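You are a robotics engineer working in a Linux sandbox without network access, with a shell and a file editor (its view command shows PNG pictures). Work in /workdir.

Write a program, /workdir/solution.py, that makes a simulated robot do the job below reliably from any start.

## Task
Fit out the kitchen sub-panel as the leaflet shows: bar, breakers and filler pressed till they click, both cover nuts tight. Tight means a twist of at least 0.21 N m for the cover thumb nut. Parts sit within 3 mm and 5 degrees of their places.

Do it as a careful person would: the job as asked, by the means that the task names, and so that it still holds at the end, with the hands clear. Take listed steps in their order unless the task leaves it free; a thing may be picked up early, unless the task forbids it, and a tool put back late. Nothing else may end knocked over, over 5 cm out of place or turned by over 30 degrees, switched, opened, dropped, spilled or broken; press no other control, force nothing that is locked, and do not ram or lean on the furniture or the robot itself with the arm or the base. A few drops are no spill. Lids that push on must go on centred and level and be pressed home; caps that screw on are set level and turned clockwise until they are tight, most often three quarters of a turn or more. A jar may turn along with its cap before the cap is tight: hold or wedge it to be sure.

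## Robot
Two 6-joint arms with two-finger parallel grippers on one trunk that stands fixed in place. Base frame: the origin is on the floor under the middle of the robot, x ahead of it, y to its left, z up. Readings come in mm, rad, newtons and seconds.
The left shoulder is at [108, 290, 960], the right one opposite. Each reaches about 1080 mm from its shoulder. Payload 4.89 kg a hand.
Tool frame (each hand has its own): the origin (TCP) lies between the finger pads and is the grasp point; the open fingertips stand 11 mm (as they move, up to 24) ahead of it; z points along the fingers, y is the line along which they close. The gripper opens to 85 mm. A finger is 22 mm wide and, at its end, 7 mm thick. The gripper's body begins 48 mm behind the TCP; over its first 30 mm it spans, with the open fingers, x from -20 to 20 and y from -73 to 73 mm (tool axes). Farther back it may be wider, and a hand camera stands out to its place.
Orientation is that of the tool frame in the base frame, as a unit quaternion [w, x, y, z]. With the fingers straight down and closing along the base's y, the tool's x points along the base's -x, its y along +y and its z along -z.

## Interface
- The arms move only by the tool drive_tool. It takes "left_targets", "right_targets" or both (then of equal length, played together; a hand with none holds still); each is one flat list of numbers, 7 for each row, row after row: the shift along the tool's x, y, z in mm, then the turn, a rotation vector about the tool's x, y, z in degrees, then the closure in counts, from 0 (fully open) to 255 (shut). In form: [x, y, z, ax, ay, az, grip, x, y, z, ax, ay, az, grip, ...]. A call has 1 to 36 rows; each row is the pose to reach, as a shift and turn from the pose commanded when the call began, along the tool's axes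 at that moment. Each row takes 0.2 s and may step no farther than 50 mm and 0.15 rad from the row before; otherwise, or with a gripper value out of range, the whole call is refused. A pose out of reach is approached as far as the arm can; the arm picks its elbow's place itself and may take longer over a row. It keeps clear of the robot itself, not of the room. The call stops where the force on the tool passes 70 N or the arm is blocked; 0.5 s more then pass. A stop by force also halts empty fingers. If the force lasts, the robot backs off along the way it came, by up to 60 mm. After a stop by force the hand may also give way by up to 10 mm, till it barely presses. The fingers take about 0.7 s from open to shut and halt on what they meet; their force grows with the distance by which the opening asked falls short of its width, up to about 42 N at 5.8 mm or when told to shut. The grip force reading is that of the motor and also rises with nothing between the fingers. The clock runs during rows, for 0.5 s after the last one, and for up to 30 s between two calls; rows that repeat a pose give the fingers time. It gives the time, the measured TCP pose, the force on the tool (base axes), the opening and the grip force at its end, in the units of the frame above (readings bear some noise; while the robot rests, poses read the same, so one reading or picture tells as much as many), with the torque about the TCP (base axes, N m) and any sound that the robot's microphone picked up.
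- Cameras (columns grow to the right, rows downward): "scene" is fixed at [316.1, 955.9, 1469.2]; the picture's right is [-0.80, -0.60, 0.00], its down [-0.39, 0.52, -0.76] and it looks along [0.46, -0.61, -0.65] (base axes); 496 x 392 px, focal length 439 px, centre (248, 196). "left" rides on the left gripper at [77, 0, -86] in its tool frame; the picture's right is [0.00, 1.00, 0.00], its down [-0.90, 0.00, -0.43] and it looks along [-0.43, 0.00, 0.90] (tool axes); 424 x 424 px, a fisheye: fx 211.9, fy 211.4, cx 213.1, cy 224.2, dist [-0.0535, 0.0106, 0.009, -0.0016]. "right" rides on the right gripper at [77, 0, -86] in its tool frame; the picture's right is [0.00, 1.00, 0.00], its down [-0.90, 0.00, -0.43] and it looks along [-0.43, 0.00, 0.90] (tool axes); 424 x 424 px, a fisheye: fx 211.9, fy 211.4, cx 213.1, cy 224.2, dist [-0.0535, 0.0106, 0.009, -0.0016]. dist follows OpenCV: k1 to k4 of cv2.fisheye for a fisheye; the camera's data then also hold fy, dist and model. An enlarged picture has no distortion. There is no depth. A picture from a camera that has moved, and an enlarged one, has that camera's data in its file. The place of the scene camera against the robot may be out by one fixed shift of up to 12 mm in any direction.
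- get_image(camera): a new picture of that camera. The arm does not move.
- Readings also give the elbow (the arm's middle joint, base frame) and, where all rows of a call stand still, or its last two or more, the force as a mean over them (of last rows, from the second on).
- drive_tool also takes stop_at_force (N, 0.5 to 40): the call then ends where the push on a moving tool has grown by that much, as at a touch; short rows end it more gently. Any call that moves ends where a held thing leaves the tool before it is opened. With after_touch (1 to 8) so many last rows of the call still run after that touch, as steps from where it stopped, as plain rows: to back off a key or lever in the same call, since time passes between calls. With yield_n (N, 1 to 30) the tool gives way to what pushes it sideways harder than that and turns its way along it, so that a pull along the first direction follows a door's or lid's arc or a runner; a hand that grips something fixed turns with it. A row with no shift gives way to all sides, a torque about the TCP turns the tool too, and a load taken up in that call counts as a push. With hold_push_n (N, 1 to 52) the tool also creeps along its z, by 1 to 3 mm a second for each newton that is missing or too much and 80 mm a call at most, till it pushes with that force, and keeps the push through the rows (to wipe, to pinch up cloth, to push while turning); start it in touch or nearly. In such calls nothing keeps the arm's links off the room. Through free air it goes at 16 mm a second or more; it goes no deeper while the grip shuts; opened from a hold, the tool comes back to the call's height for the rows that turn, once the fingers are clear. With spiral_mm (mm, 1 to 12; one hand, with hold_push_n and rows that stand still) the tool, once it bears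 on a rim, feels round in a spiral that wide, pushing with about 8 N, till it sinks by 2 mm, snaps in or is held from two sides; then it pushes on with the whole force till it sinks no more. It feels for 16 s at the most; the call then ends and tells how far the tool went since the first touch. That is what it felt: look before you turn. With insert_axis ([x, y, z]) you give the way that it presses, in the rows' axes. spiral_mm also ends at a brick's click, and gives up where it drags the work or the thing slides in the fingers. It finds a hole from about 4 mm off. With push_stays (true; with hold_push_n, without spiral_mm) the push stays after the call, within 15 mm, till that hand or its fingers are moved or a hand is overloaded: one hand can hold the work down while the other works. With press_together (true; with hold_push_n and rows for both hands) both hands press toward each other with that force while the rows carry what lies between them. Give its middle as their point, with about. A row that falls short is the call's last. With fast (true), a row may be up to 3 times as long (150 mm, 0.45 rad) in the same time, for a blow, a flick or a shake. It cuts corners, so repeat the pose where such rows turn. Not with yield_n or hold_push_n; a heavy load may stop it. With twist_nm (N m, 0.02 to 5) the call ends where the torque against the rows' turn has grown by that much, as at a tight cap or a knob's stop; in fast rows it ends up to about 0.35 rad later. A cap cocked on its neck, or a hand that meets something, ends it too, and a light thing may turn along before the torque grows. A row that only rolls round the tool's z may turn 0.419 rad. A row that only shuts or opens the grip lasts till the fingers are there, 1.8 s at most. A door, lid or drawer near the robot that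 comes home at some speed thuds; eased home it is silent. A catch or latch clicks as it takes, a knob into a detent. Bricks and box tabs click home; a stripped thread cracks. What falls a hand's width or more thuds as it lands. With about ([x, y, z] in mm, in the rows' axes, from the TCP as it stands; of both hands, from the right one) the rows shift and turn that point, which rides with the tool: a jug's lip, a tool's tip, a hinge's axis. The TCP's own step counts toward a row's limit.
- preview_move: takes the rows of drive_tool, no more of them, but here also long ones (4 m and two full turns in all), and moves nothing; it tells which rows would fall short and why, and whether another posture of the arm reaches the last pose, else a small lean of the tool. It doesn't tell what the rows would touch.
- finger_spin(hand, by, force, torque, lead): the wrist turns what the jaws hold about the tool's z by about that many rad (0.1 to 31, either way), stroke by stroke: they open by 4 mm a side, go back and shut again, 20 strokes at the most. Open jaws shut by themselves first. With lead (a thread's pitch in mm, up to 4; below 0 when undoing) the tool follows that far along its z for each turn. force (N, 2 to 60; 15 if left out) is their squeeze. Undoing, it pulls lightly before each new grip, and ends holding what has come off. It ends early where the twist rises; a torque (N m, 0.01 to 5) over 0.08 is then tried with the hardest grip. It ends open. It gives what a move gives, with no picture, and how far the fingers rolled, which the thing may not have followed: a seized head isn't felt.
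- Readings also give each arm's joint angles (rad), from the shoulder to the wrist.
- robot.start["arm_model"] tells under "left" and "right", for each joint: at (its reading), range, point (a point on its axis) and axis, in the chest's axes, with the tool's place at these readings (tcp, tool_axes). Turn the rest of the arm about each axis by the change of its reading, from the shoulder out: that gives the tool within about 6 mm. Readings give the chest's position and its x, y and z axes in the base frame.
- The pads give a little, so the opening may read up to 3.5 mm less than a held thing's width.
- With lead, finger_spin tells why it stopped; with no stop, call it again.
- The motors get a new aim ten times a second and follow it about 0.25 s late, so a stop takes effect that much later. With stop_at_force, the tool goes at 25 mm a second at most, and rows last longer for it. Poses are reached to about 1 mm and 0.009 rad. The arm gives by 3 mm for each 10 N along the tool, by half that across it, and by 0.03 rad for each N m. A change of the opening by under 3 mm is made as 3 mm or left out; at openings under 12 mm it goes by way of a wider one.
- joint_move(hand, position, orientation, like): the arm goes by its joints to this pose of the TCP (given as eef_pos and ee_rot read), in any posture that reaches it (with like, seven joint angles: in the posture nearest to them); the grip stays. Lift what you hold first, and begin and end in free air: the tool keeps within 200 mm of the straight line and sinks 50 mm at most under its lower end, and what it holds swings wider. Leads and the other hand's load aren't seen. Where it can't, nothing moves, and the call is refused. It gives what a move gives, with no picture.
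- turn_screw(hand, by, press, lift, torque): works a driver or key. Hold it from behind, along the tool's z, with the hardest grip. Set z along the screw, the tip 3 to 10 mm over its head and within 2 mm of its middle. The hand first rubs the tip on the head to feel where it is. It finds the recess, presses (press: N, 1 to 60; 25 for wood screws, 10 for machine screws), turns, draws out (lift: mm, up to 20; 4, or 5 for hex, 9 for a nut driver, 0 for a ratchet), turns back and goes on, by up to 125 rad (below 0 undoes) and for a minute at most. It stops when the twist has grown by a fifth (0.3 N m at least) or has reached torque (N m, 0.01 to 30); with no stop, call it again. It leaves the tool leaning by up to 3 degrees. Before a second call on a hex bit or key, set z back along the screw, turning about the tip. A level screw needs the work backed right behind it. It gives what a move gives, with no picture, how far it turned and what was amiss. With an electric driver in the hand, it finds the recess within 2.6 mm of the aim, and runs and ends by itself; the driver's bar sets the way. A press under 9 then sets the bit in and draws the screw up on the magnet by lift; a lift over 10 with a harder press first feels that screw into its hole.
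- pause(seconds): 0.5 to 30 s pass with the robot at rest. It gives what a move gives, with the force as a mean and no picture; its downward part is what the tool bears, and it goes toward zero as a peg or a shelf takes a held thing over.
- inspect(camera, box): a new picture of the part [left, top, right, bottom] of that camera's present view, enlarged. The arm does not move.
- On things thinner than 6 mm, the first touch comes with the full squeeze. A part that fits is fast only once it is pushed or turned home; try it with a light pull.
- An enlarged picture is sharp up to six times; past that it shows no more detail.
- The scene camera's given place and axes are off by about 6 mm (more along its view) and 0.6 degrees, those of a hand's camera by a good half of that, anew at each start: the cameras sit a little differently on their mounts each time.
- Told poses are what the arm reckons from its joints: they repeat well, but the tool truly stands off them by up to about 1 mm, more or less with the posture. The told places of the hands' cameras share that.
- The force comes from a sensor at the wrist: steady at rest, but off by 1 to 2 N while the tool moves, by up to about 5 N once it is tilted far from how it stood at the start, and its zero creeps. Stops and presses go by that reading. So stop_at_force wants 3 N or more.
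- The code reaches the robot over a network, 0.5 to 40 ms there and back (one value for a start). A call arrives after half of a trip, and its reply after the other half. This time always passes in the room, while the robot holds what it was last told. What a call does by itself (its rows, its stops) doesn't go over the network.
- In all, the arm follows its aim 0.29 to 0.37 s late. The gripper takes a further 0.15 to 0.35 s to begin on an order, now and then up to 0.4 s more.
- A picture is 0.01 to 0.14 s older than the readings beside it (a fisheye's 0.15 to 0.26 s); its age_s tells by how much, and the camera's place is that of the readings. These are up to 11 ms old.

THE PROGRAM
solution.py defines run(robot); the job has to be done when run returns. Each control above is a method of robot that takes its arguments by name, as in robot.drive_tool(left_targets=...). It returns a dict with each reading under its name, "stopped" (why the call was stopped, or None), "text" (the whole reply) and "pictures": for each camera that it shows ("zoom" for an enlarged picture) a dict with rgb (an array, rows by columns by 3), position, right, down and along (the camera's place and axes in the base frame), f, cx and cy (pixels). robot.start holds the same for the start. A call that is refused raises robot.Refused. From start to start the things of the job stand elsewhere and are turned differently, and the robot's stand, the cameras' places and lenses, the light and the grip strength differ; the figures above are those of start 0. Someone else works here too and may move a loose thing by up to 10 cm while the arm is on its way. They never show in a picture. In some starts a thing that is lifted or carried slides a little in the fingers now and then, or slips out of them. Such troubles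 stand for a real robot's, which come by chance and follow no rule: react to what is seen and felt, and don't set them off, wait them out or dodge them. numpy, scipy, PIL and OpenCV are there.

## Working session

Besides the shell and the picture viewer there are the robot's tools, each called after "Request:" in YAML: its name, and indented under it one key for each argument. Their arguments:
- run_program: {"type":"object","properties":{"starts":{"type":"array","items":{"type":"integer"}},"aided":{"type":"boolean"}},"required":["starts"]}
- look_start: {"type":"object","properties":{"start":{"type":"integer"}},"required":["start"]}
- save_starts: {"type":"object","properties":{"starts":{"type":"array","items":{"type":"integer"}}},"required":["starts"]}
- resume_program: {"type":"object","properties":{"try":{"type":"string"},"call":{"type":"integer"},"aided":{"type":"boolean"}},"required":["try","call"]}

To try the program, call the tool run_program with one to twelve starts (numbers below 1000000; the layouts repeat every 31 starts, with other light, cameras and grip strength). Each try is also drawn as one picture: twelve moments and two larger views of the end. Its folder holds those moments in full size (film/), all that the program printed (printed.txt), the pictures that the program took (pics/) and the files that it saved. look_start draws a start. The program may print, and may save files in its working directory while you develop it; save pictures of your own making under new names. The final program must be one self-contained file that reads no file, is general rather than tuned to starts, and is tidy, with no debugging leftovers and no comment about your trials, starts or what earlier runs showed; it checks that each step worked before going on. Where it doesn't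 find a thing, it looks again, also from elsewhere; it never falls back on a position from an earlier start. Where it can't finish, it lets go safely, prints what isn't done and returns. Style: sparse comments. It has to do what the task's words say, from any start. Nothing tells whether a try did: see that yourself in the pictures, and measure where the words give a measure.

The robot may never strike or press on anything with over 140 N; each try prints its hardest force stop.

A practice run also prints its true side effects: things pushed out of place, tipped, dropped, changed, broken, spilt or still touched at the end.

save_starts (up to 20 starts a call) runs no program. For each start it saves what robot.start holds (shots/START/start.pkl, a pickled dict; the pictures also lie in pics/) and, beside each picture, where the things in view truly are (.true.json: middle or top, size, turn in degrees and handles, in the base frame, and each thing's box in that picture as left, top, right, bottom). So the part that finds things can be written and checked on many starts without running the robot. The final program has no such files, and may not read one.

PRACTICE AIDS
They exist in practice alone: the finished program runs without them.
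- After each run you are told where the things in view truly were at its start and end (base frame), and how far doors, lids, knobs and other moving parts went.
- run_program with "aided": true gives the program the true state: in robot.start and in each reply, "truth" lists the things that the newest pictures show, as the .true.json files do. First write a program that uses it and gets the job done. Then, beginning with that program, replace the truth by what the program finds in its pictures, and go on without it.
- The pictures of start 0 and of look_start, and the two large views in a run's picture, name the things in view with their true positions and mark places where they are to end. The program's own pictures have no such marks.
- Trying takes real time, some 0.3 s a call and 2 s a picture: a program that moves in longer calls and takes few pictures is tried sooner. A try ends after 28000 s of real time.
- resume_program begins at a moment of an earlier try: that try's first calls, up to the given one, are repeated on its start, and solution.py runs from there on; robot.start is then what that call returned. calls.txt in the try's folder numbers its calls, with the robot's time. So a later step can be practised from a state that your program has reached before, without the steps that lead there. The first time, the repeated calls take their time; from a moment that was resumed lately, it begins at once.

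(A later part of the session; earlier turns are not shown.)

```bash
cd /workdir; cat src/e_view.py src/f_hand.py
```

```text
from d_parts import *  #DEV
# ---------------------------------------------------------------- pictures

def chroma(image):
    """Red against blue, and green against both."""
    r, g, b = np.moveaxis(image / (image.sum(-1, keepdims=True) + 20), -1, 0)
    return np.stack([r - b, 1.5 * g - 0.75 * (r + b)], -1)


def ramp(value, zero, one):
    return np.clip((value - zero) / (one - zero), 0, 1)


def camera_pose(picture):
    u, _, w = np.linalg.svd(np.column_stack([picture[k] for k in ("right", "down", "along")]))
    return pose(picture["position"], u @ w)


class View:
    """An enlarged picture of a hand camera, taken with the tool at a pose.

    mount (the camera's correction) and grey (how it shows a grey as dark as the board) are shared by all its views.
    screen holds the fingers.
    """

    def __init__(self, picture, tool, mount, grey, screen):
        self.told, self.tool = camera_pose(picture), tool
        self.mount, self.grey, self.screen = mount, grey, screen
        self.f, self.centre = picture["f"], np.array([picture["cx"], picture["cy"]]) - 0.5
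        self.image = cv2.GaussianBlur(np.asarray(picture["rgb"], np.float32), (0, 0), 0.7)
        self.size = np.array(self.image.shape[1::-1])

    @property
    def T(self):
        return self.told @ self.mount

    def project(self, points):
        q = apply(inv(self.T), points)
        depth = np.maximum(q[..., 2], 1e-3)
        return self.centre + self.f * q[..., :2] / depth[..., None], depth

    def inside(self, uv, border=2):
        return (uv[..., 0] > border) & (uv[..., 1] > border) & \
            (uv[..., 0] < self.size[0] - 1 - border) & (uv[..., 1] < self.size[1] - 1 - border)

    def rays(self, uv):
        d = (np.asarray(uv, float) - self.centre) / self.f
        return unit(np.concatenate([d, np.ones(d.shape[:-1] + (1,))], -1)) @ self.T[:3, :3].T

    def sample(self, image, uv):
        flat = uv.reshape(len(uv), -1, 2).astype(np.float32)
        got = cv2.remap(image, flat, None, cv2.INTER_LINEAR, borderMode=cv2.BORDER_REPLICATE)
        return got.reshape(uv.shape[:-1] + image.shape[2:])

    def tones(self):
        """How much each pixel looks like each tone, from 0 to 255."""
        image = cv2.GaussianBlur(self.image, (0, 0), 0.8) * (40 / self.grey).astype(np.float32)
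        (warm, green), level = np.moveaxis(chroma(image), 2, 0), image.mean(2)
        neutral = ramp(np.hypot(warm, green), 0.11, 0.05)
        tones = {GREY: neutral, WHITE: neutral * ramp(level, 62, 100), DARK: neutral * ramp(level, 130, 80),
                 RED: ramp(-green, 0.1, 0.2) * ramp(warm, 0.1, 0.25), GREEN: ramp(green, 0.06, 0.16),
                 BLUE: ramp(-warm, 0.1, 0.2)}
        return (255 * np.array([tones[t] for t in sorted(tones)])).astype(np.uint8)

    def contours(self):
        """For eight directions, each pixel's distance to the next edge that runs that way, in quarter pixels."""
        image = cv2.GaussianBlur(self.image, (0, 0), 1.0) * (40 / self.grey).astype(np.float32)
        cues = np.dstack([np.log(image.mean(2) + 15), 2.5 * chroma(image)])
        dx, dy = (cv2.Sobel(cues, -1, *d) * 125 for d in ((1, 0), (0, 1)))
        best = (dx * dx + dy * dy).argmax(2)[..., None]
        dx, dy = (np.take_along_axis(d, best, 2)[..., 0] for d in (dx, dy))
        edge = cv2.Canny(dx.astype(np.int16), dy.astype(np.int16), 24, 48, L2gradient=True) > 0
        way = np.arctan2(dx, -dy) * 8 / np.pi
        far = [cv2.distanceTransform(1 - (edge & (np.abs((way - k + 4) % 8 - 4) < 1)).astype(np.uint8), cv2.DIST_L2, 3)
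               for k in range(8)]
        return np.minimum(4 * np.array(far), 255).astype(np.uint8)

    def pixels(self, uv):
        """Rows and columns next to picture points."""
        return tuple(np.clip(uv[..., k] + 0.5, 0, self.size[k] - 1).astype(np.intp) for k in (1, 0))

    def visible(self, edges, solid, T, screen):
        eye = apply(inv(T), self.T[:3, 3])
        to_eye = unit(eye - edges.p)
        a, b = (to_eye * edges.n).sum(1), (to_eye * edges.m).sum(1)
        facing = np.where(edges.rim, a * b < 0, np.maximum(a, b) > 0.12)
        facing &= np.abs((to_eye * unit(edges.t)).sum(1)) < 0.95
        i = np.nonzero(facing & self.inside(self.project(apply(T, edges.p))[0], 5))[0]
        near = edges.p[i] + 1.2 * to_eye[i]
        i = i[~solid.grown(-0.3).hide(eye, near)]
        return i[~(self.screen + screen).hide(self.T[:3, 3], apply(T, edges.p[i]))]

    def match(self, edges, i, T, reach):
        """Finds the picture's edge next to each piece.

        Returns the normals of the planes through the eye and the edges found, and weights (0 where there is none).
        """
        X, span = apply(T, edges.p[i]), edges.t[i] @ T[:3, :3].T
        (uv, depth), (end, _) = self.project(X), self.project(X + span)
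        along = end - uv
        across = unit(along)[:, ::-1] * (1, -1)
        scale = self.f / depth
        step = np.clip(reach * scale / 8, 0.5, 1.5)
        offsets = np.arange(-11, 12) * step[:, None]
        grid = (uv[:, None, None] + offsets[:, :, None, None] * across[:, None, None]
                + np.linspace(-0.75, 0.75, 5)[:, None] * along[:, None, None])
        profile = self.sample(self.image, grid).mean(2)
        slope = (profile[:, 2:] - profile[:, :-2]) / (2 * step[:, None, None])
        level = profile[:, 1:-1].mean(2) + 25
        hue = slope - profile[:, 1:-1] * (slope.mean(2) / level)[..., None]
        strength = np.sqrt((slope ** 2).mean(2) + 3 * (hue ** 2).mean(2))
        a, b, c = strength[:, :-2], strength[:, 1:-1], strength[:, 2:]
        peak = (b >= a) & (b > c) & (b / level[:, 1:-1] > 0.012) & (b > 0.9)
        side = np.sign(np.round(((self.project(X + edges.light[i] @ T[:3, :3].T)[0] - uv) * across).sum(1), 6))
        peak &= side[:, None] * slope[:, 1:-1].mean(2) >= 0
        place = offsets[:, 2:-2] + step[:, None] * 0.5 * (a - c) / np.minimum(a - 2 * b + c, -1e-6)
        sure = np.minimum(b / level[:, 1:-1] / 0.06, 1)
        sigma = np.maximum(reach * scale, 2.0)[:, None] * 0.6
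        merit = np.where(peak, (sure + 0.15 * b / (b.max(1, keepdims=True) + 1e-6))
                         * np.exp(-0.5 * (place / sigma) ** 2), 0)
        k = (np.arange(len(i)), merit.argmax(1))
        found = uv + np.where(merit[k] > 0, place[k], 0)[:, None] * across
        plane = unit(np.cross(self.rays(found), self.rays(found + unit(along))))
        weight = np.where(merit[k] > 0.01, sure[k], 0) * np.clip(norm(along, axis=1) / 3, 0.3, 1)
        return plane, weight


def nudge(T, step, centre):
    """The pose shifted by step[:3] and turned by step[3:] (rad) about a centre."""
    R = rotation(step[3:])
    return pose(centre + step[:3] + R @ (T[:3, 3] - centre), R @ T[:3, :3])


from e_view import *  #DEV
# ---------------------------------------------------------------- the hands

class Link:
    """The robot and its newest readings."""

    def __init__(self, robot):
        self.robot, self.reply = robot, robot.start

    def call(self, control, **arguments):
        try:
            self.reply = getattr(self.robot, control)(**arguments)
        except self.robot.Refused as refusal:
            raise Trouble(f"{control} was refused: {refusal}") from None
        trace(control, arguments, self.reply)  #DEV
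        return self.reply


@functools.lru_cache(maxsize=None)
def jaws(width):
    """The two fingers in the tool frame, their ends first."""
    tip, y = fingertip(width), width / 2
    side = [(-11, 11, y, y + 7.5, tip - 6, tip), (-11, 11, y, y + 14, tip - 36, tip - 6),
            (-8, 8, y + 14, y + 21, tip - 38, tip - 22), (-19.5, 19.5, max(y - 3, 0), y + 16, tip - 60, tip - 38),
            (-13, 13, y + 16, y + 31, tip - 56, tip - 40), (-20, 20, 0, y * 0.7 + 44, tip - 74, tip - 56),
            (-20, 20, 0, max(y + 31, 68), -112, tip - 74)]
    return Boxes.spans([(x0, x1, s * y0, s * y1, z0, z1) for x0, x1, y0, y1, z0, z1 in side for s in (-1, 1)])


class Hand:
    """An arm with its gripper and camera.

    bias takes its pose readings to where its camera places things; aim is the pose last commanded, as it would read.
    """

    def __init__(self, link, name):
        self.link, self.name = link, name
        start = link.robot.start
        self.arm = Kinematics(start["arm_model"][name], np.array(start["chest position"]))
        self.lens = start["pictures"][name]
        self.aim, self.bias, self.pairs = self.told, np.eye(4), []
        self.camera = inv(self.told) @ camera_pose(self.lens)
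        self.mount, self.grey = np.eye(4), np.full(3, 45.0)
        self.palm = (Boxes.spans([(-40, 40, -40, 40, -160, -72), (0, 75, -20, 20, -135, -105)])
                     + Boxes.spans([(-20, 20, -20, 20, -30, 3)]).at(self.camera))
        self.closure = 0
        self.load = Boxes()

    def reading(self, what):
        return self.link.reply[f"{self.name}_{what}"]

    @property
    def told(self):
        return pose(self.reading("eef_pos"), Rotation.from_quat(np.roll(self.reading("ee_rot"), -1)).as_matrix())

    @property
    def T(self):
        return self.bias @ self.told

    @property
    def aimed(self):
        return self.bias @ self.aim

    @property
    def width(self):
        return self.reading("grip_width")

    def outfit(self, width=None):
        """Gripper, camera and load in the tool frame."""
        return jaws(int(np.clip(self.width if width is None else width, 0, 85))) + self.palm + self.load

    def figure(self, q, outfit):
        return outfit.at(self.arm.chain(q)[0]) + self.arm.links(q)

    def body(self, T=None, outfit=None, spare=-20):
        """Hand and arm at a pose, as they stand if none is given. None if it is out of reach."""
        T = self.T if T is None else T
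        q = self.arm.solve(T, spare)
        return None if q is None else (self.outfit() if outfit is None else outfit).at(T) + self.arm.links(q)

    def room(self, T, obstacles, outfit=None, spare=6.0):
        body = self.body(T, outfit, spare)
        return -np.inf if body is None else body.clearance(obstacles)

    # -- moving

    def play(self, poses, **options):
        """Runs rows through the poses. Returns why the call was stopped, if it was."""
        for first in range(0, len(poses), 36):
            here, before = inv(self.aimed), self.told
            steps = [here @ T for T in poses[first:first + 36]]
            rows = [(*D[:3, 3], *np.degrees(rotvec(D)), self.closure) for D in steps]
            stopped = self.link.call("drive_tool", **{self.name + "_targets": np.ravel(rows).tolist()}, **options)["stopped"]
            aim, told = self.aim @ steps[-1], self.told
            if stopped:
                way = unit((aim - self.aim)[:3, 3])
                aim[:3, 3] += way * (way @ (told - aim)[:3, 3])
            lost = np.any(np.array(gap(aim, told)) > (2.5, 1.5))
            self.aim = blend(aim, told, 1 if lost else 0.2 * (not stopped and gap(before, told)[0] > 1))
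            if stopped:
                return stopped
        return None

    def glide(self, T, step=30.0):
        distance, angle = gap(self.aimed, T)
        count = int(max(distance, 5 * angle) / step) + 1
        self.follow([blend(self.aimed, T, (i + 1) / count) for i in range(count)])

    def follow(self, poses):
        stopped = self.play(poses + poses[-1:] * 3)
        if not stopped and gap(self.T, poses[-1])[0] > 2:
            stopped = gap(self.T, poses[-1])[0] < 40 and self.play(poses[-1:] * 3)
        distance, angle = gap(self.T, poses[-1])
        if stopped or distance > 12 or angle > 5:
            raise Trouble(f"the {self.name} hand did not arrive: {stopped or 'out of reach'}")

    def feel(self, T, force, slowly=6.0):
        """Goes straight to a pose, the last of the way slowly. True if it stops at a touch."""
        A = self.aimed
        length = max(gap(A, T)[0], 0.5)
        marks = np.r_[np.arange(5, length - slowly, 5.0), np.arange(length, max(length - slowly, 0), -1.0)[::-1]]
        return bool(self.play([blend(A, T, mark / length) for mark in marks] + [T, T], stop_at_force=force))

    def raised(self, T, height):
        """Joint angles for the pose lifted to a height, drawn toward the shoulder as far as need be."""
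        inward = unit((self.arm.base - T[:3, 3]) * (1, 1, 0))
        for pull in range(0, 200, 15):
            q = self.arm.solve(pose(inward * pull + EZ * (height - T[2, 3])) @ T, 3)
            if q is not None:
                return q
        return None

    def sweep(self, qa, qb):
        A, B = self.arm.chain(qa)[0], self.arm.chain(qb)[0]
        count = int(max(gap(A, B)[0] / 42, gap(A, B)[1] / 7.2, abs(qb[5] - qa[5]) / 0.2)) + 1
        while True:
            qs = [qa + (qb - qa) * (i + 1) / count for i in range(count)]
            poses = [self.arm.chain(q)[0] for q in qs]
            if np.all(np.max([gap(a, b) for a, b in zip([A] + poses, poses)], 0) < (44, 7.6)):
                return list(zip(poses, qs))
            count += 1 + count // 8

    def travel(self, goal, *obstacles):
        """Goes to a pose through free air, over the obstacles if need be."""
        here, outfit = self.aimed, self.outfit()
        ends = [self.arm.solve(here, -20), self.arm.solve(goal, 0)]
        if any(q is None for q in ends):
            raise Trouble("a pose is out of reach")
        margins = [min(14, *(self.figure(q, outfit).clearance(boxes) for q in ends)) - 2 for boxes in obstacles]
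        for lift in (None, 0, 40, 90, 150, 230):
            via = [] if lift is None else [self.raised(T, max(here[2, 3], goal[2, 3]) + lift) for T in (here, goal)]
            if any(q is None for q in via):
                continue
            stops, rows = [ends[0], *via, ends[1]], []
            for qa, qb in zip(stops, stops[1:]):
                leg = self.sweep(qa, qb)
                rows += leg + leg[-1:]
            if all(self.figure(q, outfit).clearance(boxes) >= margin
                   for _, q in rows for boxes, margin in zip(obstacles, margins)):
                return self.follow([T for T, _ in rows[:-2]] + [goal])
        raise Trouble(f"no free way for the {self.name} hand")

    def grip(self, width):
        self.closure = int(np.clip((85.2 - width) * 3, 0, 255))
        self.play([self.aimed])

    # -- looking

    def snap(self, point, span):
        """An enlarged picture of what lies within span around a point."""
        lens, d = self.lens, apply(inv(self.T @ self.camera @ self.mount), point)
        off = np.arctan2(norm(d[:2]), d[2])
        radius = off * np.polyval([*lens["dist"][::-1], 1], off ** 2)
        size = np.array(lens["rgb"].shape[1::-1]) - 1
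        half = np.clip(lens["f"] * np.arctan(span / 2 / norm(d)), size[0] / 12, size[0] / 2.3)
        middle = np.clip((lens["cx"], lens["cy"]) + lens["f"] * radius * unit(d[:2]), half, size - half)
        reply = self.link.robot.inspect(camera=self.name, box=[*(middle - half).tolist(), *(middle + half).tolist()])
        keep(reply, self)  #DEV
        picture = reply["pictures"]["zoom"]
        self.reconcile(camera_pose(picture))
        tool = camera_pose(picture) @ inv(self.camera)
        return View(picture, tool, self.mount, self.grey, jaws(round(min(self.width, 85))).at(tool).grown(1.5))

    def reconcile(self, camera):
        """Works out the bias, and the camera's place on the hand, from all the pairs of readings so far."""
        self.pairs.append((self.told, camera))
        A = np.vstack([np.hstack([T[:3, :3], np.eye(3)]) for T, _ in self.pairs] + [0.2 * np.eye(6)[3:]])
        x = np.linalg.lstsq(A, np.concatenate([(C - T)[:3, 3] for T, C in self.pairs] + [np.zeros(3)]), rcond=None)[0]
        R = Rotation.from_matrix([T[:3, :3].T @ C[:3, :3] for T, C in self.pairs]).mean().as_matrix()
        self.camera, self.bias = pose(x[:3], R), pose(x[3:])

    def viewpoint(self, point, back, distance, obstacles, yaw=None):
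        """A tool pose that puts the camera at a distance from a point, in the direction back. None if there is none."""
        wish = heading(self.T @ DOWN) if yaw is None else yaw
        for extra in (0, 30, -30, 60, -60, 90, -90, 130, -130, 180):
            T = frame((0, 0, 0), -back, -turn(EZ, wish + extra)[:3, 0]) @ turn(EY, 10)
            T[:3, 3] = point + distance * back - T[:3, :3] @ self.camera[:3, 3]
            if self.room(T, obstacles) > 14:
                return T
        return None


def direction(azimuth, slope):
    return (turn(EZ, azimuth) @ turn(EY, slope))[:3, 2]
```

```bash
cd /workdir; cat src/c_shape.py src/d_parts.py src/g_fit.py
```

```text
from b_arm import *  #DEV
# ---------------------------------------------------------------- shapes

class Edges:
    """Short pieces of a shape's edges.

    p is a piece's middle, t its half span, n and m are the normals of the faces that meet there,
    light points to the brighter side where that is known, and rim pieces show only in outline.
    """

    def __init__(self, piece=7.0):
        self.rows, self.piece = [], piece

    def line(self, a, b, n, m=None, light=(0, 0, 0), rim=0):
        a, b = np.asarray(a, float), np.asarray(b, float)
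        count = max(1, round(norm(b - a) / self.piece))
        t = (b - a) / count
        for i in range(count):
            self.rows.append((a + t * (i + 0.5), t / 2, n, n if m is None else m, light, (rim,) * 3))
        return self

    def polygon(self, corners, light=0):
        corners = np.asarray(corners, float)
        for a, b in zip(corners, np.roll(corners, 1, 0)):
            inward = unit(cross(EZ, b - a))
            self.line(a, b, EZ, light=light * inward * np.sign(inward @ (corners.mean(0) - a)))
        return self

    def patch(self, x0, x1, y0, y1, z, light=0):
        return self.polygon([(x0, y0, z), (x1, y0, z), (x1, y1, z), (x0, y1, z)], light)

    def block(self, *span, foot=True, bevel=0.0):
        s = np.reshape(span[:6], (3, 2))
        for k, i, j in itertools.product(range(3), range(2), range(2)):
            u, v = (k + 1) % 3, (k + 2) % 3
            a, b = np.zeros((2, 3))
            a[[k, u, v]], b[[k, u, v]] = (s[k, 0], s[u, i], s[v, j]), (s[k, 1], s[u, i], s[v, j])
            n, m = np.eye(3)[u] * (2 * i - 1), np.eye(3)[v] * (2 * j - 1)
            low = min(n[2], m[2]) < 0
            if foot or not low:
                inset = 0 if low else 0.25 * bevel * (n + m)
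                self.line(a - inset, b - inset, n, m, rim=bevel > 0 and not low)
        return self

    def ring(self, centre, axis, radius, count=6, light=0, wall=False):
        T = frame(centre, axis, EX if abs(axis[0]) < 0.5 else EY)
        for a in np.arange(count) * 2 * np.pi / count:
            out = T[:3, :2] @ (np.cos(a), np.sin(a))
            self.rows.append((centre + out * radius, cross(axis, out) * radius * min(np.pi / count, 0.2), axis,
                              out if wall else axis, -light * out, (0, 0, 0)))
        return self

    def wall(self, x, y, z0, z1, radius):
        for a in np.arange(24) * 15.0:
            out, n, m = (turn(EZ, a + d)[:3, 0] for d in (0, -7.5, 7.5))
            self.line((x, y, z0) + out * radius, (x, y, z1) + out * radius, n, m, rim=1)
        return self

    def done(self):
        self.p, self.t, self.n, self.m, self.light, rim = np.array(self.rows, float).transpose(1, 0, 2)
        self.rim = rim[:, 0] > 0
        return self


from c_shape import *  #DEV
# ---------------------------------------------------------------- the parts
# A part's frame is the one it has when fitted: x to the back of the box, y to the left, z up from its foot.

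PITCH = 25.4
LEAFLET = (("40", 0.5), ("GF", 2), ("20", 3), ("15", 4), ("GF", 5), ("20", 7), ("20", 8), ("15", 9))
FILLER_SLOT = 6
STUDS = ((45, 132), (45, -132))


def slot_y(slot):
    return (4.5 - slot) * PITCH


class Grasp:
    """G is the tool's pose in the part's frame. A rough grasp does not lie flat on the part's faces."""

    def __init__(self, G, width, merit=0.0, rough=False):
        self.G, self.width, self.merit, self.rough = G, width, merit, rough


def from_above(width, tip, x=0.0, ys=(0,), yaws=(90, -90)):
    return [Grasp(shift(x, y, tip + fingertip(width)) @ turn(EZ, yaw) @ DOWN, width) for y in ys for yaw in yaws]


class Kind:
    """A sort of thing.

    paints are (box, tone), the most telling first; pinches are (closing axis, box to pinch);
    rests are the directions that can point up; twins are turns after which it looks much the same;
    holds are the grasps that it is fitted with.
    """

    def __init__(self, name, spans, edges, paints=(), pinches=(), rests=(), twins=(), holds=()):
        self.name, self.pinches, self.twins, self.holds = name, pinches, twins, holds
        self.solid, self.edges = Boxes.spans(spans), edges.done()
        corners = self.solid.corners()
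        self.middle, self.radius = (corners.max(0) + corners.min(0)) / 2, norm(np.ptp(corners, axis=0)) / 2
        self.rests = [frame((0, 0, 0), up, EX if abs(up[0]) < 0.5 else EY).T for up in rests]
        spots = [(p, n, tone) for span, tone in paints for p, n in face_spots(span)
                 if not (np.abs(p + n - self.solid.c) < self.solid.h + 0.5).all(1).any()]
        if spots:
            self.spots, self.normals, self.tones = (np.array(column) for column in zip(*spots))
            self.colour = paints[0][1]
            self.marks = [(Boxes.spans([span]), tone) for span, tone in paints[:1 if self.colour == GREY else 2]]

    def resting(self, rest, yaw=0.0):
        """Its pose on the plane z = 0, with its middle over the origin."""
        T = turn(EZ, yaw) @ rest
        middle = apply(T, self.middle)
        return shift(-middle[0], -middle[1], -self.solid.at(T).corners()[:, 2].min()) @ T


def face_spots(span):
    s = np.reshape(span, (3, 2))
    grid = [lo + (hi - lo) * (np.arange(n) + 0.5) / n for lo, hi in s for n in [int(np.sqrt((hi - lo) / 2.8) + 0.1)]]
    for k, i in itertools.product(range(3), range(2)):
        for p in itertools.product(*(grid[j] if j != k else [s[k, i]] for j in range(3))):
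            yield np.array(p), np.eye(3)[k] * (2 * i - 1)


GREY, WHITE, DARK, RED, GREEN, BLUE = range(6)


def make_breaker(name, colour, half):
    body, cap = (-37, 37, -half, half, 0, 44), (-22, 22, -half, half, 44, 60)
    toggle = (4, 12, 6 - half, half - 6, 60, 69)
    edges = Edges(9).block(*body).block(*cap, bevel=1.5).block(*toggle, bevel=1.2)
    return Kind(name, [body, cap, toggle], edges, [(cap, colour), (body, DARK), (toggle, DARK)],
                [(0, cap), (0, body), (1, (-30, 30, -half, half, 6, 44)), (1, cap)], [EZ, EY, -EY, EX, -EX],
                [turn(EZ, 180)], from_above(44, 46, ys=(0, -4, 4)))


def make_bar():
    body = (-6, 6, -65, 65, 0, 20)
    edges = Edges(12).block(*body)
    for side, k in itertools.product((-1, 1), range(10)):
        edges.ring(np.array([6 * side, (k - 4.5) * 12, 11.2]), side * EX, 2.86, 4, -1)
    for k in range(10):
        edges.ring(np.array([0, (k - 4.5) * 12, 20.3]), EZ, 3.8, 4)
    middle = (-6, 6, -50, 50, 0, 20)
    return Kind("bar", [body], edges, [(body, GREY)], [(0, middle), (2, middle)], [EZ, EX, -EX, -EZ],
                [shift(z=10) @ turn(EY, a) @ shift(z=-10) for a in (-10, 10, *range(20, 360, 20))]
                + [shift(y=y) for y in (-24, -12, 12, 24)], from_above(12, 11, ys=(0, -10, 10, -20, 20)))


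def make_filler():
    plug, flange = (-22.4, 22.4, -12.1, 12.1, 0, 9), (-27.2, 27.2, -12.1, 12.1, 9, 12)
    knob = (-8, 8, -12, 12, 12, 30)
    edges = Edges(8).block(*plug).block(*flange).block(*knob, bevel=1.5)
    return Kind("filler", [plug, flange, knob], edges, [(flange, GREY), (plug, GREY), (knob, GREY)],
                [(0, knob), (1, (-8, 8, -12, 12, 0, 30))], [EZ, EY, -EY, -EZ], holds=from_above(16, 14))


def make_nut():
    edges = Edges().wall(0, 0, 4, 16, 13.5)
    edges.ring(16 * EZ, EZ, 13.4, 14, wall=True).ring(4 * EZ, -EZ, 13.4, 14, wall=True)
    edges.ring(16 * EZ, EZ, 3.2, 6, -1).ring(0 * EZ, -EZ, 8, 8, wall=True)
    spans = [(-13, 13, -4, 4, 4, 16), (-4, 4, -13, 13, 4, 16), (-9.6, 9.6, -9.6, 9.6, 4, 16), (-6, 6, -6, 6, 0, 4)]
    return Kind("nut", spans, edges, [(spans[2], DARK)], [(0, (-13.4, 13.4, -4, 4, 4, 16))], [EZ, EY, -EY, -EZ],
                [shift(z=20) @ turn(EX, 180)], from_above(26.8, 5, yaws=range(0, 360, 30)))


def make_cover():
    handle = (12.3, 26.3, -30, 30, 3, 28)
    edges = Edges(14).patch(-95, 95, -155, 155, 3).patch(-55.7, -9.8, -128, 128, 3)
    edges.patch(49, 75, -75, 75, 3, 1).block(*handle, bevel=1.5)
    for x, y in STUDS:
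        edges.ring(np.array([x, y, 3]), EZ, 3.75, 8)
    spans = [handle, (-95, -55.7, -155, 155, 0, 3), (-9.8, 95, -155, 155, 0, 3),
             (-56, -9, 128, 155, 0, 3), (-56, -9, -155, -128, 0, 3)]
    return Kind("cover", spans, edges, [(span, GREY) for span in spans[:3]], rests=[EZ], holds=from_above(14, 5, 19.3))


def make_box():
    edges = Edges(8)
    for name, slot in LEAFLET:
        half = (PITCH if name == "40" else PITCH / 2) - 0.9
        edges.patch(14, 31, slot_y(slot) - half, slot_y(slot) + half, 22.7, 1)
    for x, y in STUDS:
        edges.wall(x, y, 62, 73, 3)
        edges.polygon([(x + 8.1 * np.cos(a), y + 8.1 * np.sin(a), 58) for a in np.arange(6) * np.pi / 3], 1)
    edges.piece = 12
    holder = (46, 70, -72, 72, 3, 27)
    edges.block(*holder, foot=False).patch(51.4, 64.6, -65.5, 65.5, 27)
    spans = [(-95, -92, -155, 155, 0, 58), (92, 95, -155, 155, 0, 58), (-95, 95, 152, 155, 0, 58),
             (-95, 95, -155, -152, 0, 58), (-95, 95, -155, 155, 0, 3), (-78, 32, -130, 130, 0, 22), holder]
    spans += [(x - r, x + r, y - r, y + r, 0, top) for x, y in STUDS for r, top in ((6, 57), (2, 74))]
    return Kind("box", spans, edges)


KINDS = {k.name: k for k in (make_breaker("40", GREEN, 24.9), make_breaker("GF", WHITE, 12.2),
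                             make_breaker("20", RED, 12.2), make_breaker("15", BLUE, 12.2),
                             make_bar(), make_filler(), make_nut(), make_cover(), make_box())}

# What is fixed round the box, in its frame: board, table, wooden stops, whatever lies beside the board, leaflet.
BOARD = (-225.5, 309.5, -410, 410, -9, 0)
FIXTURES = Boxes.spans([BOARD, (-290, 420, -900, 700, -700, -9), (-175, -165, -50, -10, 0, 8),
                        (-178, -162, 19, 31, 0, 8), (-178, -162, -91, -79, 0, 8), (-60, 60, 156, 170, 0, 14),
                        (-60, 60, -170, -156, 0, 14), (-280, 160, -800, -428, -9, 32)]
                       ) + Boxes.rod(np.array([112, 0, 0]), np.array([305, 0, 265]), EY, (212, 4))
CLUTTER = Boxes.spans([(-270, 200, -430, 430, 0, 72)])


from f_hand import *  #DEV
# ---------------------------------------------------------------- fitting shapes to pictures

FREE, LEVEL = (20, 20, 20, 15, 15, 15), (20, 20, 20, 0.02, 0.02, 10)


def refine(kind, T, views, screen=Boxes(), reaches=(3, 2, 1.4, 1), slack=FREE, axes=np.eye(3), apparent=None):
    """Draws a pose onto the edges in the views. Returns it, and the share of its edges that were found.

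    slack tells how far the pose may shift along and turn about the axes.
    Given the pose as it is apparent in each view alone, the camera's mount is corrected as well.
    """
    give = np.kron(np.eye(4), axes) * np.r_[slack[:3], np.radians(slack[3:]), np.repeat((4, 0.01), 3)]
    size = 12 if apparent else 6
    prior, moved = np.linalg.inv(give @ give.T)[:size, :size], np.zeros(size)
    seen, hits = [], [np.zeros(0)]
    for n, reach in enumerate((*reaches, None)):
        if n % 3 == 0:
            seen = [(v, i) for v in views for i in [v.visible(kind.edges, kind.solid, T, screen)] if len(i) > 3]
        centre, H, g = apply(T, kind.middle), prior.copy(), prior @ moved
        for view, i in seen:
            first = apparent and n == 0
            plane, w = view.match(kind.edges, i, apparent[view] if first else T, reach or 1)
            X = apply(T, kind.edges.p[i])
            r = ((X - view.T[:3, 3]) * plane).sum(1)
            pixel = norm(centre - view.T[:3, 3]) / view.f
            if reach is None:
                hits.append((w > 0) * np.exp(-0.5 * (r / (0.3 + 0.5 * pixel)) ** 2))
                continue
            C = view.T
            J = np.hstack([plane, np.cross(X - centre, plane), -plane @ C[:3, :3],
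                           -np.cross(X - C[:3, 3], plane) @ C[:3, :3]])[:, :size]
            w = w / (1 if first else 1 + (r / (0.5 * reach)) ** 2) ** 2 / (0.3 + pixel) ** 2
            H += J.T @ (J * w[:, None])
            g += J.T @ (w * r)
        if reach is not None:
            step = -np.linalg.solve(H, g)
            moved += step
            T = nudge(T, step[:6], centre)
            if apparent:
                views[0].mount[:] = views[0].mount @ pose(step[6:9], rotation(step[9:]))
    hits = np.concatenate(hits)
    return T, hits.sum() / max(len(hits), 20)


def spot_pattern(view, image, patches, heights, yaws, step=2.5, half=150):
    """Where a flat pattern of patches (x0, x1, y0, y1, value) fits an image of the view best, and how well."""
    x0, x1, y0, y1, _ = patches[0]
    x, y = np.meshgrid(np.arange(x0, x1, step), np.arange(y0, y1, step))
    pattern = np.zeros(x.shape + image.shape[2:], np.float32)
    for a, b, c, d, value in patches:
        pattern[(x >= a) & (x <= b) & (y >= c) & (y <= d)] = value
    lens = np.array([[view.f, 0, view.centre[0]], [0, view.f, view.centre[1]], [0, 0, 1]])
    eye, along = view.T[:3, 3], view.T[:3, 2]
    best = (None, -1.0)
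    for z, yaw in itertools.product(heights, yaws):
        plane = pose(eye + along * (z - eye[2]) / along[2]) @ turn(EZ, yaw) @ shift(-half * step, -half * step)
        warp = lens @ (inv(view.T) @ plane)[:3, [0, 1, 3]] * (step, step, 1)
        plan = cv2.warpPerspective(image, warp, (2 * half, 2 * half), flags=cv2.INTER_LINEAR | cv2.WARP_INVERSE_MAP)
        plan += np.random.default_rng(0).normal(0, 0.01, plan.shape).astype(np.float32)
        _, score, _, (i, j) = cv2.minMaxLoc(cv2.matchTemplate(plan, pattern, cv2.TM_CCOEFF_NORMED))
        if score > best[1]:
            best = plane @ shift(i * step - x0, j * step - y0), score
    return best


def spot_box(view, near=None):
    """The box's pose in one view, from its row of coloured slot labels, or None."""
    hues = {RED: (0.2, -0.14), GREEN: (-0.07, 0.22), BLUE: (-0.18, -0.02), WHITE: (0, 0)}
    patches = [(2, 43, -138, 138, 0)]
    for name, slot in LEAFLET:
        half = PITCH if name == "40" else PITCH / 2
        patches.append((14, 31, slot_y(slot) - half, slot_y(slot) + half, hues[KINDS[name].colour]))
    image = chroma(view.image)
    T = spot_pattern(view, image, patches, range(715, 850, 30), range(-32, 33, 4))[0] if near is None else near @ shift(z=22.7)
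    T, score = spot_pattern(view, image, patches, T[2, 3] + np.arange(-18, 19, 4.5), heading(T) + np.arange(-2, 3), 2.0, 170)
    note('box score', score)  #DEV
    return refine(KINDS["box"], T @ shift(z=-22.7), [view], slack=LEVEL)[0] if score > 0.5 else None


def spot_cover(view, level):
    """The cover's rough pose from its bright plate and dark window, or None."""
    image = np.sqrt(view.image.min(2) / 255)
    patches = [(-107, 107, -167, 167, 0), (-95, 95, -155, 155, 1), (-55.7, -9.8, -128, 128, 0), (12, 26, -30, 30, 0)]
    T, _ = spot_pattern(view, image, patches, [level], range(0, 360, 6), 5.0, 80)
    T, score = spot_pattern(view, image, patches, [level], heading(T) + np.arange(-4, 5))
    note('cover score', score)  #DEV
    return T @ shift(z=-3) if score > 0.5 else None


def measure_grey(view, box):
    """The colour of the box's grey floor at the brightness of the board."""
    def colours(xs):
        uv = view.project(apply(box, [(x, y, 0) for x in xs for y in range(-120, 121, 8)]))[0]
        return view.sample(view.image, uv[None])[0][view.inside(uv)]

    grey, board = np.median(colours(range(-55, -30, 5)), 0), colours(range(-220, -110, 8))
    brown = chroma(board * 40 / grey)[:, 0] > 0.1
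    return grey * (np.median(board[brown].mean(1)) / grey.mean() if brown.sum() > 30 else 1)
```

```bash
cd /workdir; cat src/h_find.py src/i_plan.py
```

```text
from g_fit import *  #DEV
# ---------------------------------------------------------------- finding loose parts

GOOD = 0.64


class Thing:
    def __init__(self, kind, T):
        self.kind, self.T = kind, T

    @property
    def solid(self):
        return self.kind.solid.at(self.T)

    @property
    def middle(self):
        return apply(self.T, self.kind.middle)

    @property
    def tilt(self):
        return angle_between(self.T[:3, 2], EZ)


def hints(colour, views, points, known):
    """For each point, how much the views agree that something new of a tone is there. known begins with board and table."""
    total, count = np.zeros((2, len(points)))
    for view in views:
        uv, depth = view.project(points)
        i = np.nonzero(view.inside(uv))[0]
        if not len(i):
            continue
        rows, columns = view.pixels(uv[i])
        size = int(7 * view.f / np.median(depth[i])) | 1
        tone = cv2.blur(view.tones[colour], (size, size))[rows, columns] / 255
        grid = np.stack(np.meshgrid(*(np.arange(3, n + 3, 6) for n in view.size)), -1)
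        far, what = (a.reshape(grid.shape[:2])[rows // 6, columns // 6]
                     for a in (known + view.screen).grown(2).cast(view.T[:3, 3], view.rays(grid.reshape(-1, 2))))
        free = norm(points[i] - view.T[:3, 3], axis=1) < far + 1
        if colour == GREY:
            dark = cv2.blur(view.tones[DARK], (size, size))[rows, columns] / 255
            tone = np.select([what == 0, what == 1], [tone, np.maximum(dark, 0.25 * tone)], np.minimum(tone, 0.4))
        total[i] += free * np.log(0.1 + tone)
        count[i] += free
    return np.where(count >= 2, np.exp((total - 0.7) / (count + 0.7)), 0)


def judge(kind, R, p, views, blur):
    """Rates many poses at once, by edges within about blur and by tones."""
    edges, i = kind.edges, np.arange(len(kind.edges.p))[::1 + len(kind.edges.p) // 100]
    points = np.vstack([edges.p[i], kind.spots]).astype(np.float32)
    sums = np.zeros((4, len(p)))
    for view in views:
        C = inv(view.T)
        turned, placed = (C[:3, :3] @ R).astype(np.float32), apply(C, p).astype(np.float32)
        eye = -(placed[:, None] @ turned)[:, 0]
        X, t = points @ turned.transpose(0, 2, 1) + placed[:, None], edges.t[i].astype(np.float32) @ turned.transpose(0, 2, 1)
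        flat = X[..., :2] / X[..., 2:]
        uv = flat * view.f + view.centre.astype(np.float32)
        inside, (rows, columns), n = view.inside(uv), view.pixels(uv), len(i)
        a, b, c = ((eye @ normal.T - (at * normal).sum(1)) / placed[:, 2:] for at, normal in
                   ((edges.p[i], edges.n[i]), (edges.p[i], edges.m[i]), (kind.spots, kind.normals)))
        seen = inside[:, :n] & np.where(edges.rim[i], a * b < 0, np.maximum(a, b) > 0.12)
        along = t[..., :2] - flat[:, :n] * t[..., 2:]
        way = np.rint(np.arctan2(along[..., 1], along[..., 0]) * (8 / np.pi)).astype(np.intp) % 8
        off = view.contours[way, rows[:, :n], columns[:, :n]] * placed[:, 2:] / (4 * view.f * blur)
        weight = inside[:, n:] * np.maximum(c, 0) * np.where(kind.tones == kind.colour, 2, 1)
        sums += ((seen / (1 + off * off)).sum(1), seen.sum(1),
                 (weight * view.tones[kind.tones, rows[:, n:], columns[:, n:]]).sum(1) / 255, weight.sum(1))
    return sums[0] / (sums[1] + 5) + 0.7 * sums[2] / (sums[3] + 3)


def rate(kind, T, views, screen, reaches=(3, 2, 1.4, 1), **limits):
    """The fitted pose and a grade from 0 to 1, by its edges and its tones."""
    T, share = refine(kind, T, views, screen, reaches, **limits)
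    spots, agree = apply(T, kind.spots), np.zeros((2, 2))
    for view in views:
        eye, uv = view.T[:3, 3], view.project(spots)[0]
        seen = view.inside(uv) & ((unit(eye - spots) * (kind.normals @ T[:3, :3].T)).sum(1) > 0.25)
        seen &= ~(kind.solid.at(T).grown(-0.5) + screen + view.screen).hide(eye, spots)
        tone = view.tones[(kind.tones, *view.pixels(uv))] / 255
        agree += [(tone[m].sum(), m.sum()) for m in (seen, seen & (kind.tones == kind.colour))]
    return T, share * min(1, (agree[:, 0] / (agree[:, 1] + 1)).min() / 0.7)


def best_twin(kind, T, views, screen):
    """The best fit among a pose and those that look much like it."""
    best = rate(kind, T, views, screen)
    for _ in range(3):
        other = max((rate(kind, best[0] @ twin, views, screen) for twin in kind.twins), key=lambda fit: fit[1], default=best)
        if other[1] <= best[1] + 0.002:
            break
        best = other
    return best


def hunt(kind, part, near, views, known, tumbled=False):
    """The pose that fits best with a part (a box) of the kind near a point, and its grade."""
    views = [v for v in views if v.inside(v.project(near)[0], 10)]
    clear = [v for v in views if not (known + v.screen).hide(v.T[:3, 3], near[None])[0]]
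    clear = sorted(clear, key=lambda v: norm(v.T[:3, 3] - near) / v.f * (1 + norm(v.project(near)[0] - v.centre) / 300))[:4]
    if len(clear) < 2:
        return None, 0.0
    rng = np.random.default_rng(1)
    count = 1800
    rests = np.array([kind.resting(rest) for rest in kind.rests])[rng.integers(len(kind.rests), size=count)]
    R = Rotation.from_rotvec(np.outer(rng.uniform(0, 2 * np.pi, count), EZ)).as_matrix() @ rests[:, :3, :3]
    mark = near + (R @ (rng.uniform(-0.6, 0.6, (count, 3, 1)) * part.h.T))[..., 0] + rng.normal(size=(count, 3)) * 2
    if tumbled:
        R = Rotation.from_quat(rng.normal(size=(count, 4))).as_matrix()
    else:
        floor = near[2] - min(known.cast(near, -EZ[None])[0][0], 70)
        mark[:, 2] = floor + rests[:, 2, :3] @ part.c[0] + rests[:, 2, 3] + rng.uniform(-4, 8, count).clip(0)
    for keep, blur, spread in ((60, 5, 3.5), (40, 4, 2.5), (24, 3, 1.6), (12, 2, 1), (3, 1.5, 0)):
        order = np.argsort(-judge(kind, R, mark - R @ part.c[0], clear, blur))[:600]
        R, mark = R[order], mark[order]
        chosen = []
        for n in range(len(R)):
            if len(chosen) < keep and all(norm(mark[n] - mark[m]) + 25 * norm(R[n] - R[m]) > 8 for m in chosen):
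                chosen.append(n)
        R, mark = R[chosen], mark[chosen]
        if spread:
            parent = np.arange(900) % len(R)
            noise = rng.normal(size=(900, 6)) * spread * (np.arange(900) >= len(R))[:, None] * rng.uniform(0.3, 1.2, (900, 1))
            R, mark = Rotation.from_rotvec(noise[:, :3] / min(kind.radius, 35) * 1.5).as_matrix() @ R[parent], mark[parent] + noise[:, 3:]
    screen = known.grown(-1)
    T, grade = max((rate(kind, pose(m - r @ part.c[0], r), views, screen) for r, m in zip(R, mark)), key=lambda fit: fit[1])
    return best_twin(kind, T, views, screen) if grade > 0.25 else (T, grade)


def plausible(thing, known):
    """Whether a thing rests on something without being inside it."""
    return -7 < thing.solid.clearance(known) < 3.5


def recognise(wanted, views, points, known, tumbled=False):
    """Things of the wanted names that lie among the points."""
    wanted, found = list(wanted), []
    for colour in (GREEN, RED, BLUE, GREY):
        strength, untried, misses = None, np.ones(len(points)), 0
        while misses < 8:
            rivals = [(KINDS[name], part) for name in sorted(set(wanted)) for part, tone in KINDS[name].marks
                      if tone == colour or max(tone, colour) < RED]
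            if rivals and strength is None:
                strength = hints(colour, views, points, known)
            if not rivals or (strength * untried).max() < 0.3:
                break
            k = (strength * untried).argmax()
            seed = points[k]
            for _ in range(3):
                near = norm((points - seed) * (1, 1, 0.4), axis=1) < 22
                seed = np.average(points[near], 0, strength[near] ** 4 + 1e-9)
            untried[near] = untried[k] = 0
            best, best_grade = None, GOOD
            for kind, part in rivals:
                T, grade = hunt(kind, part, seed, views, known, tumbled)
                note('  hunt', kind.name, seed.round(), float(grade), '' if T is None else Thing(kind, T).solid.clearance(known))  #DEV
                if grade > best_grade and plausible(Thing(kind, T), known):
                    best, best_grade = Thing(kind, T), grade
            if best is None:
                misses += 1
            else:
                wanted.remove(best.kind.name)
                found.append(best)
                known, strength = known + best.solid, None
    return found


from h_find import *  #DEV
# ---------------------------------------------------------------- planning grasps

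STEEPEST = 62


@functools.lru_cache(maxsize=None)
def pinch_grasps(kind):
    """The ways in which the pads can lie on a kind's faces, in groups of one orientation, the firmest first."""
    groups = []
    for axis, span in kind.pinches:
        s, closing = np.reshape(span, (3, 2)).astype(float), np.eye(3)[axis]
        width = s[axis, 1] - s[axis, 0]
        s[axis] = s[axis].mean()
        face = np.array(list(itertools.product(*(np.arange(lo + 0.5, hi + 0.01) if hi > lo else [lo] for lo, hi in s))))
        fingers = jaws(int(width) + 4).at(shift(z=-fingertip(int(width) + 4)))
        for angle in np.arange(0, 360, 7.5 if kind.name == "nut" else 15):
            z = turn(closing, angle)[:3, (axis + 2) % 3]
            A, group = frame(s.mean(1), z, cross(closing, z)), []
            x, _, depth = apply(inv(A), face).T
            for u, tip in itertools.product(np.linspace(-1, 1, 7) * max(x.max() - 7, 4),
                                            depth.min() + np.r_[6:19:1.5, 20:36:3]):
                under = (np.abs(x - u) < 11) & (depth < tip)
                if (under.sum() > min(130, 0.45 * len(face)) and tip < depth.max() + 6
                        and fingers.at(A @ shift(u, 0, tip)).clearance(kind.solid) > 1.4):
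                    merit = min(under.sum() / min(280, len(face)), 1) - norm(face[under].mean(0) - kind.middle) / 100
                    group.append((merit - abs(u) / 1000, A @ shift(u, 0, tip - fingertip(width))))
            group.sort(key=lambda pair: -pair[0])
            for spin, flip in itertools.product(range(0, 180, 20) if kind.name == "nut" else [0], (0, 180)):
                S, F = turn(EZ, spin), turn(EZ, flip)
                groups.append([Grasp(S @ G @ F, width, merit) for merit, G in group])
    return [group for group in groups if group]


def slope(T):
    return angle_between(T[:3, 2], -EZ)


def levelled(kind, T):
    """The pose turned about its middle into the nearest one that it can rest in."""
    up = max((T[:3, :3] @ rest[2, :3] for rest in kind.rests), key=lambda v: v[2])
    return nudge(T, np.r_[0, 0, 0, unit(cross(up, EZ)) * np.radians(angle_between(up, EZ))], apply(T, kind.middle))


class Access:
    """How a hand gets at a thing: the grasp, the opening, and the shift that takes it into free air."""

    def __init__(self, thing, grasp, opening, away):
        self.thing, self.grasp, self.opening, self.away = thing, grasp, opening, away
        self.T = thing.T @ grasp.G


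class Planner:
    """Finds how to get hold of a kind of thing, setting it down and taking it anew where need be."""

    def __init__(self, hand, kind, board, others, margin):
        self.hand, self.kind, self.board = hand, kind, board
        self.ground, self.others = FIXTURES[:2].at(board), others.grown(margin)
        self.obstacles = self.ground + self.others

    def access(self, thing, grasp):
        T, hand = thing.T @ grasp.G, self.hand
        if jaws(int(grasp.width)).at(T).clearance(self.obstacles, 2) < 1 or hand.room(T, self.obstacles, hand.palm) < 5:
            return None
        inward = unit((hand.arm.base - T[:3, 3]) * (1, 1, 0))
        around, solid = self.obstacles + thing.solid, thing.solid
        tight = min(solid.clearance(self.others), 0) - 0.5
        for extra, way in itertools.product((20, 14) if grasp.rough else (14, 8), (EZ, unit(EZ + inward / 2), -T[:3, 2])):
            opening, found = int(min(grasp.width + extra, 85)), None
            for distance in range(0, 170, 10):
                move = pose(way * distance)
                empty, load = jaws(opening).at(move @ T).clearance(around), solid.at(move).clearance(self.others)
                if empty < 1 or load < tight or hand.room(move @ T, self.obstacles, hand.palm, 3) < 5:
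                    break
                if distance >= 30 and min(empty, load) > 11:
                    found = Access(thing, grasp, opening, way * distance)
                    if solid.at(move).clearance(CLUTTER.at(self.board)) > 8:
                        break
            if found:
                return found
        return None

    def accesses(self, thing, groups, sag=None, rest=None):
        """The grasps that work, the better ones first.

        With sag they are rough ones, made as if the thing were turned by it. With rest they also suit setting it down so.
        """
        poses = [thing.T @ (np.eye(4) if sag is None else sag)] + ([] if rest is None else [self.kind.resting(rest)])
        rated = [(group[0].merit - sum((a / 70) ** 2 for a in slopes), group) for group in groups
                 for slopes in [[slope(P @ group[0].G) for P in poses]] if max(slopes) < STEEPEST]
        for _, group in sorted(rated, key=lambda pair: -pair[0]):
            if self.hand.room(poses[0] @ group[0].G, self.obstacles, self.hand.palm, -20) < -25:
                continue
            tips = jaws(int(group[0].width))[:4]
            grasps = (g if sag is None else Grasp(sag @ g.G, g.width, g.merit, True) for g in group
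                      if rest is None or tips.at(poses[1] @ g.G).corners()[:, 2].min() > 1.2)
            yield from itertools.islice(filter(None, (self.access(thing, g) for g in grasps)), 2)

    def direct(self, thing):
        """An access that leads to fitting the thing without setting it down again."""
        for grasp in sorted(self.kind.holds, key=lambda g: (abs(g.G[1, 3]), -(thing.T @ g.G @ DOWN)[0, 0])):
            found = slope(thing.T @ grasp.G) < 25 and self.access(thing, grasp)
            if found:
                return found
        if self.kind.name == "bar":
            groups = [group for group in pinch_grasps(self.kind) if abs(group[0].G[1, 2]) < 0.55]
            return next((found for sag in self.sags(thing) for found in self.accesses(thing, groups, sag)), None)
        return None

    def spots(self):
        """Roomy places on the board within easy reach."""
        rated, mark = [], Boxes.spans([(-1, 1, -1, 1, 4, 30)])
        for x, y in itertools.product(range(-180, 100, 10), range(-370, 400, 15)):
            P = self.board @ shift(x, y)
            if norm((P[:3, 3] - self.hand.arm.base)[:2]) < 870:
                room = min(mark.at(P).clearance(self.others, 70), x - BOARD[0] - 5, y - BOARD[2] - 5)
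                rated.append((room + 0.05 * min(x, -100), P))
        chosen = []
        for room, P in sorted(rated, key=lambda pair: -pair[0]):
            if room > 5 and len(chosen) < 10 and all(gap(P, other)[0] > 40 for other in chosen):
                chosen.append(P)
        return chosen

    def places(self, rest):
        """The thing at the spots where it has room, each with the spot's rank."""
        for (rank, P), yaw in itertools.product(enumerate(self.spots), range(0, 360, 30)):
            thing = Thing(self.kind, P @ self.kind.resting(rest, yaw))
            corners = apply(inv(self.board), thing.solid.corners())
            if thing.solid.clearance(self.others) > 4 and np.all(corners[:, :2] > (BOARD[0] + 8, BOARD[2] + 8)):
                yield rank, thing

    def setting_down(self, places, grasp):
        """Accesses to the places, first those that are roomy and have the hand point away from the shoulder."""
        def awkward(place):
            T = place[1].T @ grasp.G
            return 0.3 * place[0] - T[:3, 2] @ unit((T[:3, 3] - self.hand.arm.base) * (1, 1, 0)) - 0.1 * (T @ DOWN)[0, 0]

        return filter(None, (self.access(thing, grasp) for _, thing in sorted(places, key=awkward)))

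    def sags(self, thing):
        yield None
        flat = inv(thing.T) @ levelled(self.kind, thing.T)
        if gap(flat, np.eye(4))[1] > 8:
            yield flat
        if self.kind.name == "bar":
            yield from (flat @ shift(z=10) @ turn(EY, roll) @ shift(z=-10) for roll in (-12, 12, -24, 24))

    def transfer(self, thing, depth):
        """Where to take and where to leave a thing so that it can be fitted after so many transfers (any, for 0)."""
        kind = self.kind
        for sag, rest in itertools.product(self.sags(thing), kind.rests[:1 if depth == 1 else None]):
            settle, places, leads_on = np.eye(4) if sag is None else sag, None, {}
            for take in itertools.islice(self.accesses(thing, pinch_grasps(kind), sag, rest), 16):
                places = list(self.places(rest @ inv(settle))) if places is None else places
                for leave in self.setting_down([p for p in places if leads_on.get(p[1], True)], take.grasp):
                    if depth and leave.thing not in leads_on:
                        lying = Thing(kind, leave.thing.T @ settle)
                        leads_on[leave.thing] = self.direct(lying) if depth == 1 else self.transfer(lying, depth - 1)
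                    if leads_on.get(leave.thing, True):
                        return take, leave
        return None
```

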